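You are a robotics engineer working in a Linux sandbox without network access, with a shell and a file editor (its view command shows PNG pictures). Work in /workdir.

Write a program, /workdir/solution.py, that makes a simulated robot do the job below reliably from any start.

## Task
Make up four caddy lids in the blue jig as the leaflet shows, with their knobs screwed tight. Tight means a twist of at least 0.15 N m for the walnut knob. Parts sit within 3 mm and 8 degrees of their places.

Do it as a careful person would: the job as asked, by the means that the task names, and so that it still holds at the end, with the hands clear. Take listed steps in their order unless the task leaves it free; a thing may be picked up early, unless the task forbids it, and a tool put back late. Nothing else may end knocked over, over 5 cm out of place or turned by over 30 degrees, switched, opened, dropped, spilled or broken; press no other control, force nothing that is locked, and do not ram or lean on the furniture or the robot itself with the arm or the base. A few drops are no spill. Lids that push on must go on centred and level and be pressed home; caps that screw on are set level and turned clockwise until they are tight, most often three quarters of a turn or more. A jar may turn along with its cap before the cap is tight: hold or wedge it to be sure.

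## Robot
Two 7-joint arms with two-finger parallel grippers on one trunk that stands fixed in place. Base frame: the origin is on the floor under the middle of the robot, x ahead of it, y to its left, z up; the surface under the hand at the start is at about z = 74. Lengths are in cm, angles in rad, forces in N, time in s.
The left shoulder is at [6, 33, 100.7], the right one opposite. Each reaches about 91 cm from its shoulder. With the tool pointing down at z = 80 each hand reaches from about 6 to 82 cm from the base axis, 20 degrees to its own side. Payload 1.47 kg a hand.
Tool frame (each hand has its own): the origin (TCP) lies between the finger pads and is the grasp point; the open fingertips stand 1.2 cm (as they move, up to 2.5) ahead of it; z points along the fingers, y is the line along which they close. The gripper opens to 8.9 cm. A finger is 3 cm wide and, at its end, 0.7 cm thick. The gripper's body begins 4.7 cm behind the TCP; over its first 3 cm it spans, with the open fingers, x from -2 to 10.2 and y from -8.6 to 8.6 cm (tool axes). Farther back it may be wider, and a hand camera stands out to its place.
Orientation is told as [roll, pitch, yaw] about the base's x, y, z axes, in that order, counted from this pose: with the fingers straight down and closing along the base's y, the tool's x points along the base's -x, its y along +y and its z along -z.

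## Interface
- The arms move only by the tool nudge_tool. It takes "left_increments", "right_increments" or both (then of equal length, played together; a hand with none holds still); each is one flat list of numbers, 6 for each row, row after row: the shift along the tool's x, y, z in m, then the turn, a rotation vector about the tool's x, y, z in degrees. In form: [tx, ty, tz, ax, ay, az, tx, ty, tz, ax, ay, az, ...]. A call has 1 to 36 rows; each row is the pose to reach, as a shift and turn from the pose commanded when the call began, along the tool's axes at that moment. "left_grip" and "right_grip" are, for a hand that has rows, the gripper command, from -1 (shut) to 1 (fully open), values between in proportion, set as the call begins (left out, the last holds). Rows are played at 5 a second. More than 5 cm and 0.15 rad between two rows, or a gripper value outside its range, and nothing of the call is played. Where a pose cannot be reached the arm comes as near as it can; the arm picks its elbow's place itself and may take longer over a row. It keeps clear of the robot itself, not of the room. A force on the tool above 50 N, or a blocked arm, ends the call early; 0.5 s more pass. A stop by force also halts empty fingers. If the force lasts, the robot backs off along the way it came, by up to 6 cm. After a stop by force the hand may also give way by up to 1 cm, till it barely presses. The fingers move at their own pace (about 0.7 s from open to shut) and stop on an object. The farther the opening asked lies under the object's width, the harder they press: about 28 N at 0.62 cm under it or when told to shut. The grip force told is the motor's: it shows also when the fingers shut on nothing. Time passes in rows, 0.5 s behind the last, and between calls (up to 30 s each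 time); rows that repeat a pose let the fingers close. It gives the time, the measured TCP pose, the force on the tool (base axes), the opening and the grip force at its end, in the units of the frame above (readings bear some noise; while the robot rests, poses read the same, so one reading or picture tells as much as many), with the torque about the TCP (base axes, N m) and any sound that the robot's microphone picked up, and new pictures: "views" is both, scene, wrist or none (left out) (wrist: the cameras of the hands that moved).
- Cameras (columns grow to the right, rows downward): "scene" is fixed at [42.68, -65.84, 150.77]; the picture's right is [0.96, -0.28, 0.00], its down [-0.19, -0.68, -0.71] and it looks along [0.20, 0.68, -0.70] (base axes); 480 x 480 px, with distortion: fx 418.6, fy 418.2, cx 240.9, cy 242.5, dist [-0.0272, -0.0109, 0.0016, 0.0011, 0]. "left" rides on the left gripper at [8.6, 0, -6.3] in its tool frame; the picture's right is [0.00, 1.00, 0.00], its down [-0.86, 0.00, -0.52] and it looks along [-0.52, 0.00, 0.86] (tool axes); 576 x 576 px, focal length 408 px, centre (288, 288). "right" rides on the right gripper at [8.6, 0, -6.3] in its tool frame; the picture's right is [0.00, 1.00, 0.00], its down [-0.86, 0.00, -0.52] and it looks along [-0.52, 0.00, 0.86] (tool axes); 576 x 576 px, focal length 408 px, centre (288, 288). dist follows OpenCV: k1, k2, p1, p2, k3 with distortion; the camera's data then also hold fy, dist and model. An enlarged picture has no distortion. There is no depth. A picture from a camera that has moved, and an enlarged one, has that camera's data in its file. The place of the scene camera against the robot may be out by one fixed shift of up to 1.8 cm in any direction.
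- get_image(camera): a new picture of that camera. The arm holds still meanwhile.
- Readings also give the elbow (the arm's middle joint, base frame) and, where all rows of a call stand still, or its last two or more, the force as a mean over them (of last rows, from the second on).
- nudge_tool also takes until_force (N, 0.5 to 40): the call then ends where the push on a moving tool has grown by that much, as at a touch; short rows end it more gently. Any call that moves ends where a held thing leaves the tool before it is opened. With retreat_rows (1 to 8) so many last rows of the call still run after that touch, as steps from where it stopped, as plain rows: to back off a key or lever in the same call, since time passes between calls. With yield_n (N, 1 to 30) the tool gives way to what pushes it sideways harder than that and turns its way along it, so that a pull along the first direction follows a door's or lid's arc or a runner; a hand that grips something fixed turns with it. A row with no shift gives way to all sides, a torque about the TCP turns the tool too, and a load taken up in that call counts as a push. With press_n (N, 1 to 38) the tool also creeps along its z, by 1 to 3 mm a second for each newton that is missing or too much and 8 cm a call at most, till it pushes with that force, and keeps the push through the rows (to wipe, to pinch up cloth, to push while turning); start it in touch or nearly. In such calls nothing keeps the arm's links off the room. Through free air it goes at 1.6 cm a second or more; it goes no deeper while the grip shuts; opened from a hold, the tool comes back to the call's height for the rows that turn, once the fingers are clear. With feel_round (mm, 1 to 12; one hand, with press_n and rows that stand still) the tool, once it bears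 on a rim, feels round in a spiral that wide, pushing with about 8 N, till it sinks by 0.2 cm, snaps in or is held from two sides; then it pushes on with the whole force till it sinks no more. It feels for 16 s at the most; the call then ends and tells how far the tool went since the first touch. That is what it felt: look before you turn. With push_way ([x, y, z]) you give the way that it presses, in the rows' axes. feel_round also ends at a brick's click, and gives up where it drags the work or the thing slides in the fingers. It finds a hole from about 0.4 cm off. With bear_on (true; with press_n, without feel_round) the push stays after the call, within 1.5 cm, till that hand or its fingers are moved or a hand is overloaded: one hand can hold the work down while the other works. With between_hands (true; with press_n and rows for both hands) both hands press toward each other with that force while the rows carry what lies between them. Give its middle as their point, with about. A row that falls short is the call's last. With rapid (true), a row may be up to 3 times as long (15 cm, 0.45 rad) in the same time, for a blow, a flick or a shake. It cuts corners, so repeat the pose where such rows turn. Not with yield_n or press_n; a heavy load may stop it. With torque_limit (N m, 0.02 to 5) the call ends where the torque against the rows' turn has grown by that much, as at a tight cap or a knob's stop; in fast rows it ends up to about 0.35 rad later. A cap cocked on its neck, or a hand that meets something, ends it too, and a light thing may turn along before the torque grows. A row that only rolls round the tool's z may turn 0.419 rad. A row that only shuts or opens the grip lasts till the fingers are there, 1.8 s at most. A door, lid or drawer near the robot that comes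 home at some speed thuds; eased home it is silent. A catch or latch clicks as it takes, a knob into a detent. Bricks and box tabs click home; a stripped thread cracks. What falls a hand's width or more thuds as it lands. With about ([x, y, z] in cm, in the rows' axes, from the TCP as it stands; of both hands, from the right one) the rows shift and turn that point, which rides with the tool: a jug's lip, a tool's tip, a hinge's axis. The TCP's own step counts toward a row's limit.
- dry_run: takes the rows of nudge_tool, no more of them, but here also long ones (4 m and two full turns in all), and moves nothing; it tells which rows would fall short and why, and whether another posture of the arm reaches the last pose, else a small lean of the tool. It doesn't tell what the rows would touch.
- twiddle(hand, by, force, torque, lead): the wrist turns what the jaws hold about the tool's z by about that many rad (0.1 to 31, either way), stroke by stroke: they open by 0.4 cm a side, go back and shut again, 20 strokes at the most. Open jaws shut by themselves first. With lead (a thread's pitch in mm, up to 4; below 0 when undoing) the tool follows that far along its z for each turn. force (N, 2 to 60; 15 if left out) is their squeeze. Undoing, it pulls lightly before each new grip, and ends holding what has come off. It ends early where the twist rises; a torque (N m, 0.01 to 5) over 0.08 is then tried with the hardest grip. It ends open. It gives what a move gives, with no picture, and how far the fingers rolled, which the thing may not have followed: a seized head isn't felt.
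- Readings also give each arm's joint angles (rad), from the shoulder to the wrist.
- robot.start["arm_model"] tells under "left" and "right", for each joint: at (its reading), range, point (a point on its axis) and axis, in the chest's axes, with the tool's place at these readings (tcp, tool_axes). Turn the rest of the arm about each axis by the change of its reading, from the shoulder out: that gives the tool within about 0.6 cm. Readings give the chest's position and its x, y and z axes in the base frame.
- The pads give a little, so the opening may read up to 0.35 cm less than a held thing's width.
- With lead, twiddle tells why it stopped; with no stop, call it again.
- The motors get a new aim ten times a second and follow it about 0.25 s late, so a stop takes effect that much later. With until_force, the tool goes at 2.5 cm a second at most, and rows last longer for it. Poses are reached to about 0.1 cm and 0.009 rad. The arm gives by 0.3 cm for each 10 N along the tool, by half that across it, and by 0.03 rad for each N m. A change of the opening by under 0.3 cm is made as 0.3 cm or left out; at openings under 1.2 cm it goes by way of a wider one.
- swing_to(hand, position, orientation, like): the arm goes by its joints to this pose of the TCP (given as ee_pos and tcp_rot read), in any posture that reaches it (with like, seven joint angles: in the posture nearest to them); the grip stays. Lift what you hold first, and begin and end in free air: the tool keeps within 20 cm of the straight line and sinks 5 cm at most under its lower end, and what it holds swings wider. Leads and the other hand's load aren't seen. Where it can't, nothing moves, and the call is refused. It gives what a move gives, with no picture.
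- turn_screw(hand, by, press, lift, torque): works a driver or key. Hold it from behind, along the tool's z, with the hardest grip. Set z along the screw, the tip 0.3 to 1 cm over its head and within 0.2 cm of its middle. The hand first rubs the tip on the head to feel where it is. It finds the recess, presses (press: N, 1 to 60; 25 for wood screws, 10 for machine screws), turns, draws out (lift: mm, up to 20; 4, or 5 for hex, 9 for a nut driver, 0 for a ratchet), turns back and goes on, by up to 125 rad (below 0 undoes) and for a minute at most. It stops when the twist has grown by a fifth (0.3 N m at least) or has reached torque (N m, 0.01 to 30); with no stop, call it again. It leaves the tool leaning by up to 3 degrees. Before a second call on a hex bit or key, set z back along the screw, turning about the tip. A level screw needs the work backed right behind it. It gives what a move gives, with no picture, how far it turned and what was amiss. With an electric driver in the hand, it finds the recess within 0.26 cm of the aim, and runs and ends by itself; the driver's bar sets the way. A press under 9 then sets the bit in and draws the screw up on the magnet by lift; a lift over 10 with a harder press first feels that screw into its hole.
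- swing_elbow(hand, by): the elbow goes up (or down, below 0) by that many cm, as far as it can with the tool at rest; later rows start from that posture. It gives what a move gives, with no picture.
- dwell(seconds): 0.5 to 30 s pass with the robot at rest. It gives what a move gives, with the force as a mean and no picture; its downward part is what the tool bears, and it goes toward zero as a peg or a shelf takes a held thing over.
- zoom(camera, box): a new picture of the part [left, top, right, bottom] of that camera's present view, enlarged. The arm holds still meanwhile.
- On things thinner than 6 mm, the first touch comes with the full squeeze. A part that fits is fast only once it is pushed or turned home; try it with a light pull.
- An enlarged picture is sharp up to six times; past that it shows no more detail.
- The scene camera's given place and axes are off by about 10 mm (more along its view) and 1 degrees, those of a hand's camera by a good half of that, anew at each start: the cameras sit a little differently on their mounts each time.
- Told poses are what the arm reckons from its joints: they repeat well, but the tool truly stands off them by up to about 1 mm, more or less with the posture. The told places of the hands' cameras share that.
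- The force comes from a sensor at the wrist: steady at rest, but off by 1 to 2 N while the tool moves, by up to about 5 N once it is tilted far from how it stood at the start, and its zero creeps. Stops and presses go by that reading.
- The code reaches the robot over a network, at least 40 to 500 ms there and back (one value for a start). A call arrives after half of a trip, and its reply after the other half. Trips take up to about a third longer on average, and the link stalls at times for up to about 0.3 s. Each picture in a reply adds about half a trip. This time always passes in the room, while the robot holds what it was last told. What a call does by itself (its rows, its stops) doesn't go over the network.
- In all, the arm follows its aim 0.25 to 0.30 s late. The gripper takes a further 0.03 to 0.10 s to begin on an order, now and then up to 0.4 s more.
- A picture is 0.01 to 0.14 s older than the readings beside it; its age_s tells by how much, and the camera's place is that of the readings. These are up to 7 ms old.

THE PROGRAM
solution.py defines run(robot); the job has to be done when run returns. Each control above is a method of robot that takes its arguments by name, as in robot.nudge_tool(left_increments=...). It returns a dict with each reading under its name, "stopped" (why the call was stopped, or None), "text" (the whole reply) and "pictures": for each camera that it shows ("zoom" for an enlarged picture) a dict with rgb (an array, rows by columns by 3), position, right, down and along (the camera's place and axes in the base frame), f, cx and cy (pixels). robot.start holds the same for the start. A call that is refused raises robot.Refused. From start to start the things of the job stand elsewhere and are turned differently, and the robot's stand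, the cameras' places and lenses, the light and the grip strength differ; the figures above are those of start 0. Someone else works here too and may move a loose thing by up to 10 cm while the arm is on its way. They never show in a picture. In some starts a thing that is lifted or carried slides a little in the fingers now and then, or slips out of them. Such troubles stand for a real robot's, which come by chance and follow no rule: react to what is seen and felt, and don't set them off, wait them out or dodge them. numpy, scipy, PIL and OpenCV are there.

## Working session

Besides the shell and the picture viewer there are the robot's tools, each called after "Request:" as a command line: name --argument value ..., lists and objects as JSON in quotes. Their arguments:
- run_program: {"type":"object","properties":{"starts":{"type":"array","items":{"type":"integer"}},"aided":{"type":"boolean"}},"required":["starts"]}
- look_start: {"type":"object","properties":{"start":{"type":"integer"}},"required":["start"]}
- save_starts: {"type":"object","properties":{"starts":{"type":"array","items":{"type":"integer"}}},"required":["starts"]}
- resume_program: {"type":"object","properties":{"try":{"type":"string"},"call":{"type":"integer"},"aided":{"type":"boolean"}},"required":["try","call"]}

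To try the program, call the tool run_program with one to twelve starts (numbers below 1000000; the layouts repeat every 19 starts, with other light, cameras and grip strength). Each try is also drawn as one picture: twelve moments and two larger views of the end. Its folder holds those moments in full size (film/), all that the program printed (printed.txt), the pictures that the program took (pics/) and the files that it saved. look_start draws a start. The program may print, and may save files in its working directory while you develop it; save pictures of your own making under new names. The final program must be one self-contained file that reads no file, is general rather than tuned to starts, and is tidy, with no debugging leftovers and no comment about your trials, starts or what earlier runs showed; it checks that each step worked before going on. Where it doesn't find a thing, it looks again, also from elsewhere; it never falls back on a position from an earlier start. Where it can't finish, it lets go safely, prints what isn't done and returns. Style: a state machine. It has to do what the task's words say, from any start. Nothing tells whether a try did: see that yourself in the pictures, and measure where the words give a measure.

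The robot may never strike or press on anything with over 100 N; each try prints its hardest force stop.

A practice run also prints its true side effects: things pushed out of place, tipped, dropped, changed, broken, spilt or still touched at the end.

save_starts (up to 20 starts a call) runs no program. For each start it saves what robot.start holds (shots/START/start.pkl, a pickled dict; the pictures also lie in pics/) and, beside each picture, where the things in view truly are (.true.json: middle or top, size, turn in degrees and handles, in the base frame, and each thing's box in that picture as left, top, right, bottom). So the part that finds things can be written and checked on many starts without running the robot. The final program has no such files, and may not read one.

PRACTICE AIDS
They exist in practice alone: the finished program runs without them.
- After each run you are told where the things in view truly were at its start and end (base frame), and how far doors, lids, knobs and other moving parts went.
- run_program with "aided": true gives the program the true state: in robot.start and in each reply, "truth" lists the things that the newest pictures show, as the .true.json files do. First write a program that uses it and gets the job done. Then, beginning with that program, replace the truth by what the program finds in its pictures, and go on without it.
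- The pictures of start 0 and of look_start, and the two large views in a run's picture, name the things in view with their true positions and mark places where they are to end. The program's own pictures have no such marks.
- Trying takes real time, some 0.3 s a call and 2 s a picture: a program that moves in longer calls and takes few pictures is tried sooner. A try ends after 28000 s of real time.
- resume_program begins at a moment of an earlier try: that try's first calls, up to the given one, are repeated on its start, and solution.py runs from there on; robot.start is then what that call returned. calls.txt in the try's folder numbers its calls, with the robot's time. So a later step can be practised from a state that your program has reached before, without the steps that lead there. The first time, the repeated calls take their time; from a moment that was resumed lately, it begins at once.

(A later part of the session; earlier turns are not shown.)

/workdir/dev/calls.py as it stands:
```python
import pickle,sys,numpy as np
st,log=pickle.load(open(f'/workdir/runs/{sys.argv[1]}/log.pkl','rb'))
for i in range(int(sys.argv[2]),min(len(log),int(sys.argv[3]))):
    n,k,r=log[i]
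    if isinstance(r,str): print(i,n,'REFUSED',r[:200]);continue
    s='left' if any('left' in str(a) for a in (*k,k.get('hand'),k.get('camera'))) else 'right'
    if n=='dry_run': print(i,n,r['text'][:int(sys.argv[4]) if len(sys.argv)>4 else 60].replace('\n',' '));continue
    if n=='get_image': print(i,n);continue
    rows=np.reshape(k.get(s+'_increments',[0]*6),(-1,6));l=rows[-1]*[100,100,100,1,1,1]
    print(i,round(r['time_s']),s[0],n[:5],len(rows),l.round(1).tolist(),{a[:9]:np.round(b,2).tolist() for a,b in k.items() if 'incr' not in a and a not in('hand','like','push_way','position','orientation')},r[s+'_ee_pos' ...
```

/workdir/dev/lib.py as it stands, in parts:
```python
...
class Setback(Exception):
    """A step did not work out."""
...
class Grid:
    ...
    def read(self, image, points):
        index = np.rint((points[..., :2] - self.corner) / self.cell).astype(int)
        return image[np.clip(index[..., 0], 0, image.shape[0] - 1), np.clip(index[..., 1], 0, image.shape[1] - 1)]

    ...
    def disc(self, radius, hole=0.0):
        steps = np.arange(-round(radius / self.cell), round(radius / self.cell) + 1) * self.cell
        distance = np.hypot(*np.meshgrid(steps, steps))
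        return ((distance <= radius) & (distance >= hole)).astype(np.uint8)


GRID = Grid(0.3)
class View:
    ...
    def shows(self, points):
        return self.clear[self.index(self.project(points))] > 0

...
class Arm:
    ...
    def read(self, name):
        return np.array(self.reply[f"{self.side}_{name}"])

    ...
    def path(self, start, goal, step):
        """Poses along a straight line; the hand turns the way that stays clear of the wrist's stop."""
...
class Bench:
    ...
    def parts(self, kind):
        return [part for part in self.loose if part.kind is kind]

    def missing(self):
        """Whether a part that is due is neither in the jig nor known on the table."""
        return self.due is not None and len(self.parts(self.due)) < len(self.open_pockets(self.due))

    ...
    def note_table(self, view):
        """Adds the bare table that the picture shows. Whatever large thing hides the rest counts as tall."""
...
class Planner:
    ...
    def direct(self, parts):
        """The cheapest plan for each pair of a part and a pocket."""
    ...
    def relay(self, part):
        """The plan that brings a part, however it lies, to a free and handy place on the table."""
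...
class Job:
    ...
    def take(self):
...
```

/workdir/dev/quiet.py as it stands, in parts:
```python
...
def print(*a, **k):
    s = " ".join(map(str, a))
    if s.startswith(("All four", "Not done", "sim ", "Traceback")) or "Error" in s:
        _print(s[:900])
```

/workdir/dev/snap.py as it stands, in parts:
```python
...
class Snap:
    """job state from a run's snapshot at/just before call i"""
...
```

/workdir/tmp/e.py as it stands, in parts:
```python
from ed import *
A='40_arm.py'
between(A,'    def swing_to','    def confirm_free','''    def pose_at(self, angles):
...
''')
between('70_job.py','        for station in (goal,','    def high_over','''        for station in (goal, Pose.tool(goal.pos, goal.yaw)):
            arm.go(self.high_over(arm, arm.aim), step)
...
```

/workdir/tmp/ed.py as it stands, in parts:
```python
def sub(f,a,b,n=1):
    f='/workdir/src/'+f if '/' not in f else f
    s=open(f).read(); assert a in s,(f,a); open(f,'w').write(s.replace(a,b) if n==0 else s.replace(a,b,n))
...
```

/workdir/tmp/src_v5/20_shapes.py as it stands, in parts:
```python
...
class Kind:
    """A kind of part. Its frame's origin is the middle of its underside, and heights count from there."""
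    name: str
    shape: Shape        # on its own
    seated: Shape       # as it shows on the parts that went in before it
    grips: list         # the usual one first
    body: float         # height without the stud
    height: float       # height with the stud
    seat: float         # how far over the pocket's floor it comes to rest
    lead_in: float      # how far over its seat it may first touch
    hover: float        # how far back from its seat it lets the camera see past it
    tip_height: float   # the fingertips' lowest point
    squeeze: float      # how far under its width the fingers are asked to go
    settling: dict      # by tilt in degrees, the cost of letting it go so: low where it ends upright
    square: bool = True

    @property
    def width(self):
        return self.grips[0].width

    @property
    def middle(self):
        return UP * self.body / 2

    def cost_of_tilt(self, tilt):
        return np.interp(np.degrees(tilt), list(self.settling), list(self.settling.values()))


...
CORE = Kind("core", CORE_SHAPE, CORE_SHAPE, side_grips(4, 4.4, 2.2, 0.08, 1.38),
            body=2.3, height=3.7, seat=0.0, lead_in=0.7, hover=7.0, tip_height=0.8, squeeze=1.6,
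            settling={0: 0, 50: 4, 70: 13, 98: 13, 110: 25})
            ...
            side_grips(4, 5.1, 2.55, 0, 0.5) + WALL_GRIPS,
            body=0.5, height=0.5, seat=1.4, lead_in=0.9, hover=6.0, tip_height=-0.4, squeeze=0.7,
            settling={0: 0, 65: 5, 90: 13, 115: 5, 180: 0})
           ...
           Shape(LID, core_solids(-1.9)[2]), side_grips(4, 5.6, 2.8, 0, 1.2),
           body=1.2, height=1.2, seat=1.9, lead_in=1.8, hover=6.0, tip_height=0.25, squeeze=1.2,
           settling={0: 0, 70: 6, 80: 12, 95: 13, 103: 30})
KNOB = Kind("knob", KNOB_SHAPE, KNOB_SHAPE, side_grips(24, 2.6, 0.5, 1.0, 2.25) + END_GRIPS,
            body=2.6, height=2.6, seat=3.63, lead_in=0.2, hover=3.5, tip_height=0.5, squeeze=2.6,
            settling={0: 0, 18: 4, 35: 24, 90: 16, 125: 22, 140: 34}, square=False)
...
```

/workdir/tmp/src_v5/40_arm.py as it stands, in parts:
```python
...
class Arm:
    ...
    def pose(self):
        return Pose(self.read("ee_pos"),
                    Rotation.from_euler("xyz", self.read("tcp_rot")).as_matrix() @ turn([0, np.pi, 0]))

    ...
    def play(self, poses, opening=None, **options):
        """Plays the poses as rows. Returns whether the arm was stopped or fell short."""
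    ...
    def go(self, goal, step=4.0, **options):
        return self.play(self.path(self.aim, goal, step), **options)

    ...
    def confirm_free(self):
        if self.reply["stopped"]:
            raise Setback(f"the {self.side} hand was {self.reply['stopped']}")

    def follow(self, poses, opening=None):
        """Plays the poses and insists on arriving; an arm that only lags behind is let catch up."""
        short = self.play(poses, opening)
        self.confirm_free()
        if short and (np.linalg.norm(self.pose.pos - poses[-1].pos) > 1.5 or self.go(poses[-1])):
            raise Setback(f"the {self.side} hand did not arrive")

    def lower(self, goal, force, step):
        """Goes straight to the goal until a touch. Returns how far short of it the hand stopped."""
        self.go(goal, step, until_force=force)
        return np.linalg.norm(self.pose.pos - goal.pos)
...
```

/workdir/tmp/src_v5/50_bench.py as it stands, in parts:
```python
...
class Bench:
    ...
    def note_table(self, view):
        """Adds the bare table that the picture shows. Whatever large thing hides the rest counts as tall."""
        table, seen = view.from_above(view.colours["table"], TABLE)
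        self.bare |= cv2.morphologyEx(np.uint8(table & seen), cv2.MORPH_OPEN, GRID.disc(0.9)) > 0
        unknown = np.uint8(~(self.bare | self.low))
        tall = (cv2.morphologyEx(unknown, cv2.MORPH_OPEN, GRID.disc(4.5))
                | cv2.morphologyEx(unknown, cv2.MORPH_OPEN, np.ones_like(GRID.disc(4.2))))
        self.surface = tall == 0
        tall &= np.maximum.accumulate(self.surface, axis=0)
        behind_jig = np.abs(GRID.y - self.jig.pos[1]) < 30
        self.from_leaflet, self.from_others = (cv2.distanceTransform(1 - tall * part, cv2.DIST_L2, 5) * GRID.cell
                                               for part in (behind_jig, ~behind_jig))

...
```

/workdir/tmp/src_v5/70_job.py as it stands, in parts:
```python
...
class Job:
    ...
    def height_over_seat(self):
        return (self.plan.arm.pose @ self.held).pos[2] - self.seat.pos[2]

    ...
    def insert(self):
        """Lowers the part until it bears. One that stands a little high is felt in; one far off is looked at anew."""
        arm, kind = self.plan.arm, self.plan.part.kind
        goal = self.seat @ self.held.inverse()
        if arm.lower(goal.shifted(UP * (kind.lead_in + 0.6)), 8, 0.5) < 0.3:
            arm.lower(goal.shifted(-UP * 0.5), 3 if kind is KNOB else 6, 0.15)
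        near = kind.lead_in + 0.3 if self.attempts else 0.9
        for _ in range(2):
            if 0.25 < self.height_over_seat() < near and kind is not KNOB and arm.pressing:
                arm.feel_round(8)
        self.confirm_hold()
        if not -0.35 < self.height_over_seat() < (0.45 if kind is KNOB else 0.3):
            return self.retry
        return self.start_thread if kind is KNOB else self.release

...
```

View /workdir/tmp/a.png

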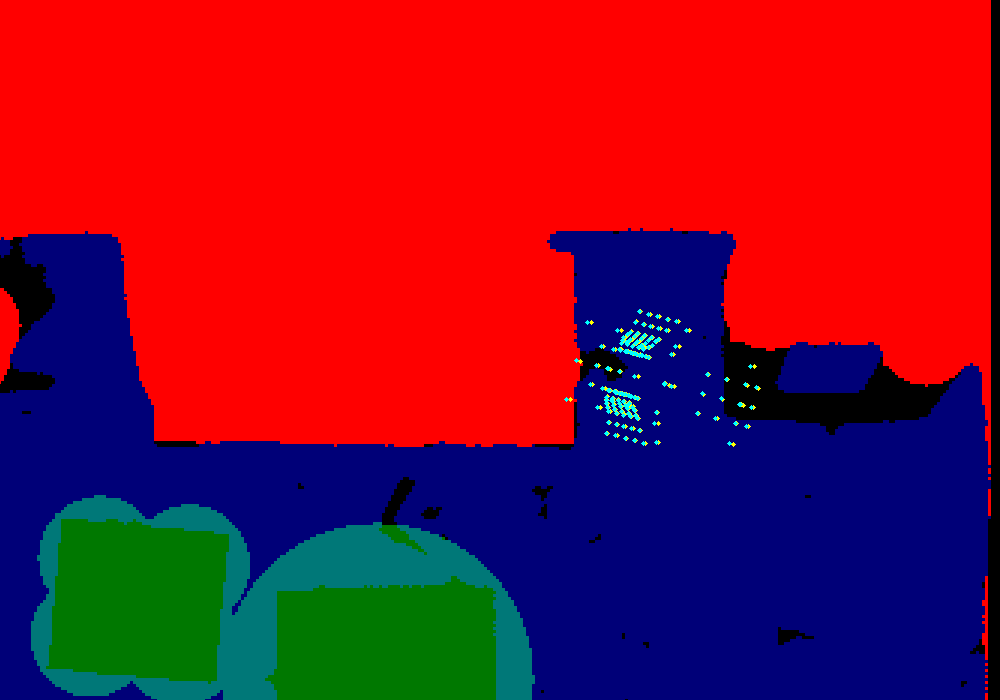

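View /workdir/runs/022_start1012/film/09_748s.png

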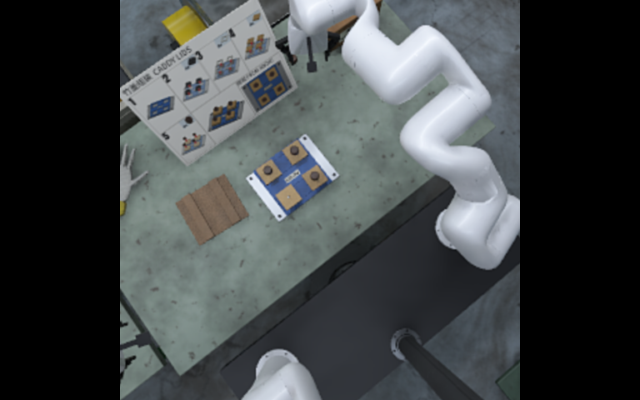

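```bash
cd /workdir; cat > tmp/l2.py <<'EOF'
from snap import *
import glob
def tall(b,island):
    known=np.uint8(b.bare|b.low)
    if island:
        p=cv2.connectedComponents(known)[1]; unknown=np.uint8(p!=GRID.read(p,b.jig.pos))
    else: unknown=1-known
    t=(cv2.morphologyEx(unknown, cv2.MORPH_OPEN, GRID.disc(4.5))| cv2.morphologyEx(unknown, cv2.MORPH_OPEN, np.ones_like(GRID.disc(4.2))))
    return t&np.maximum.accumulate(t==0,axis=0)
ims=[]
for r in sorted(glob.glob('runs/022_*'))+sorted(glob.glob('runs/018_*'))[:8]:
    r=r[5:]
    try: s=Snap(r,10000,'choose')
    except Exception as e: print(r,e); continue
    b=s.bench; t0,t1=tall(b,0),tall(b,1)
    im=np.dstack([b.bare*120,((t1>0)&(t0==0))*255,t0*255]).astype(np.uint8)[::-1,::-1]
    im=np.ascontiguousarray(im[40:290,40:-40]); cv2.putText(im,r[-4:],(2,14),0,.5,(255,255,255))
    ims.append(im)
while len(ims)%4: ims.append(ims[0]*0)
M=np.vstack([np.hstack(ims[i:i+4]) for i in range(0,len(ims),4)])
cv2.imwrite('tmp/a.png',cv2.resize(M,None,fx=.8,fy=.8,interpolation=cv2.INTER_AREA))
EOF
PYTHONPATH=dev:tmp:$PYTHONPATH python tmp/l2.py | head
```

```text
(no output)
```

View /workdir/tmp/a.png

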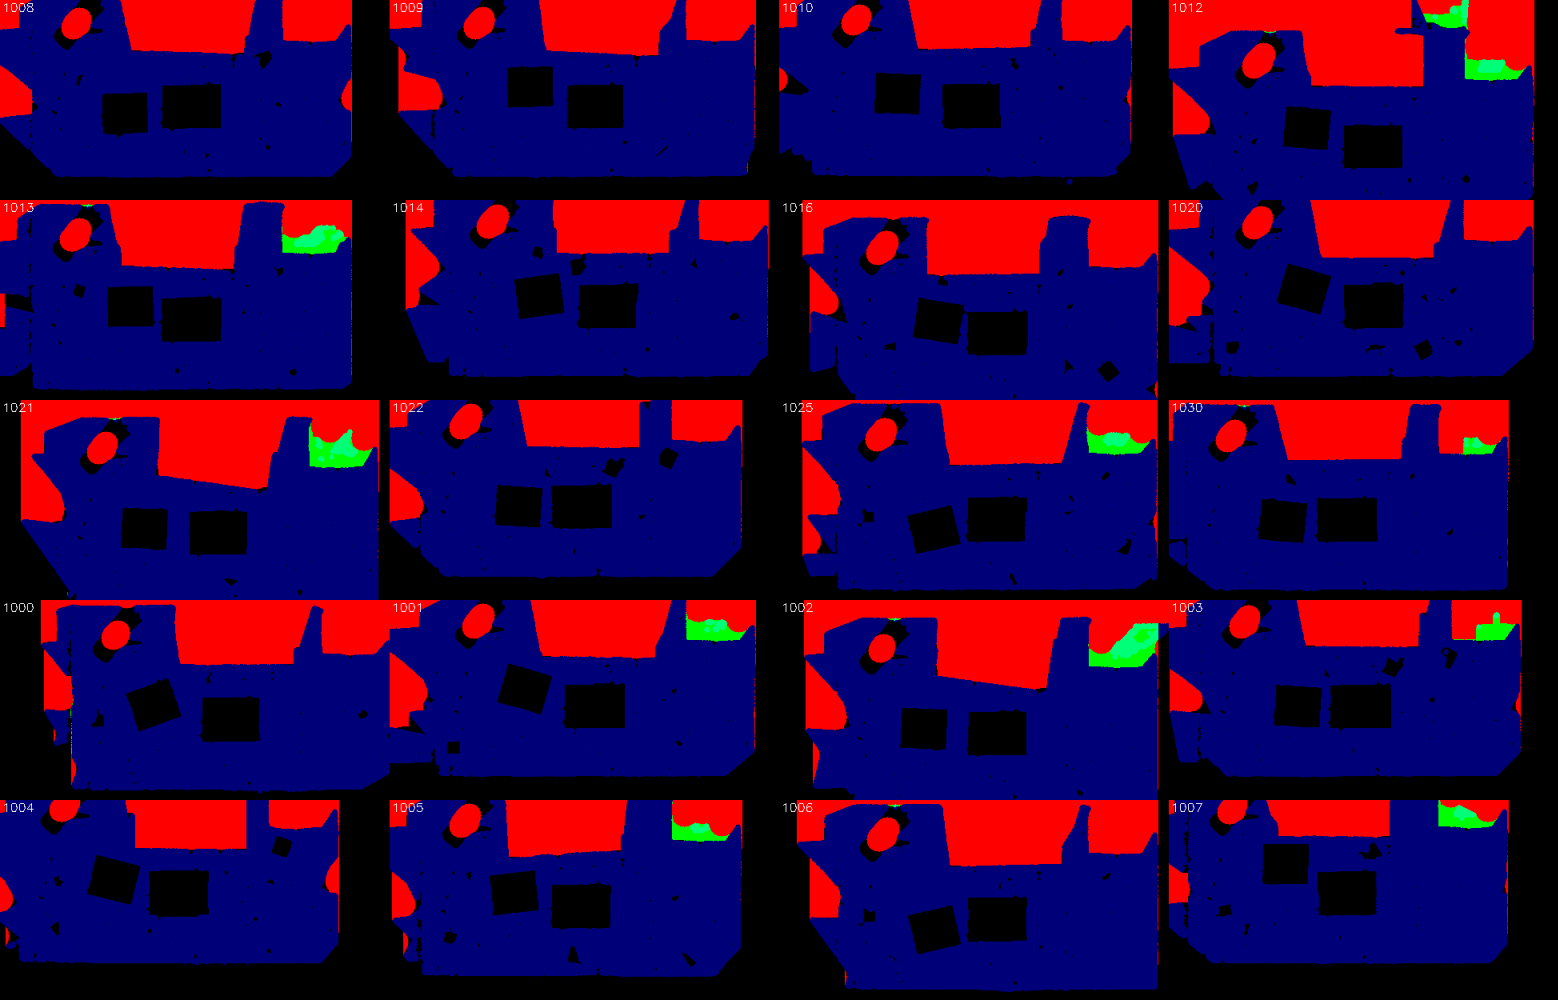

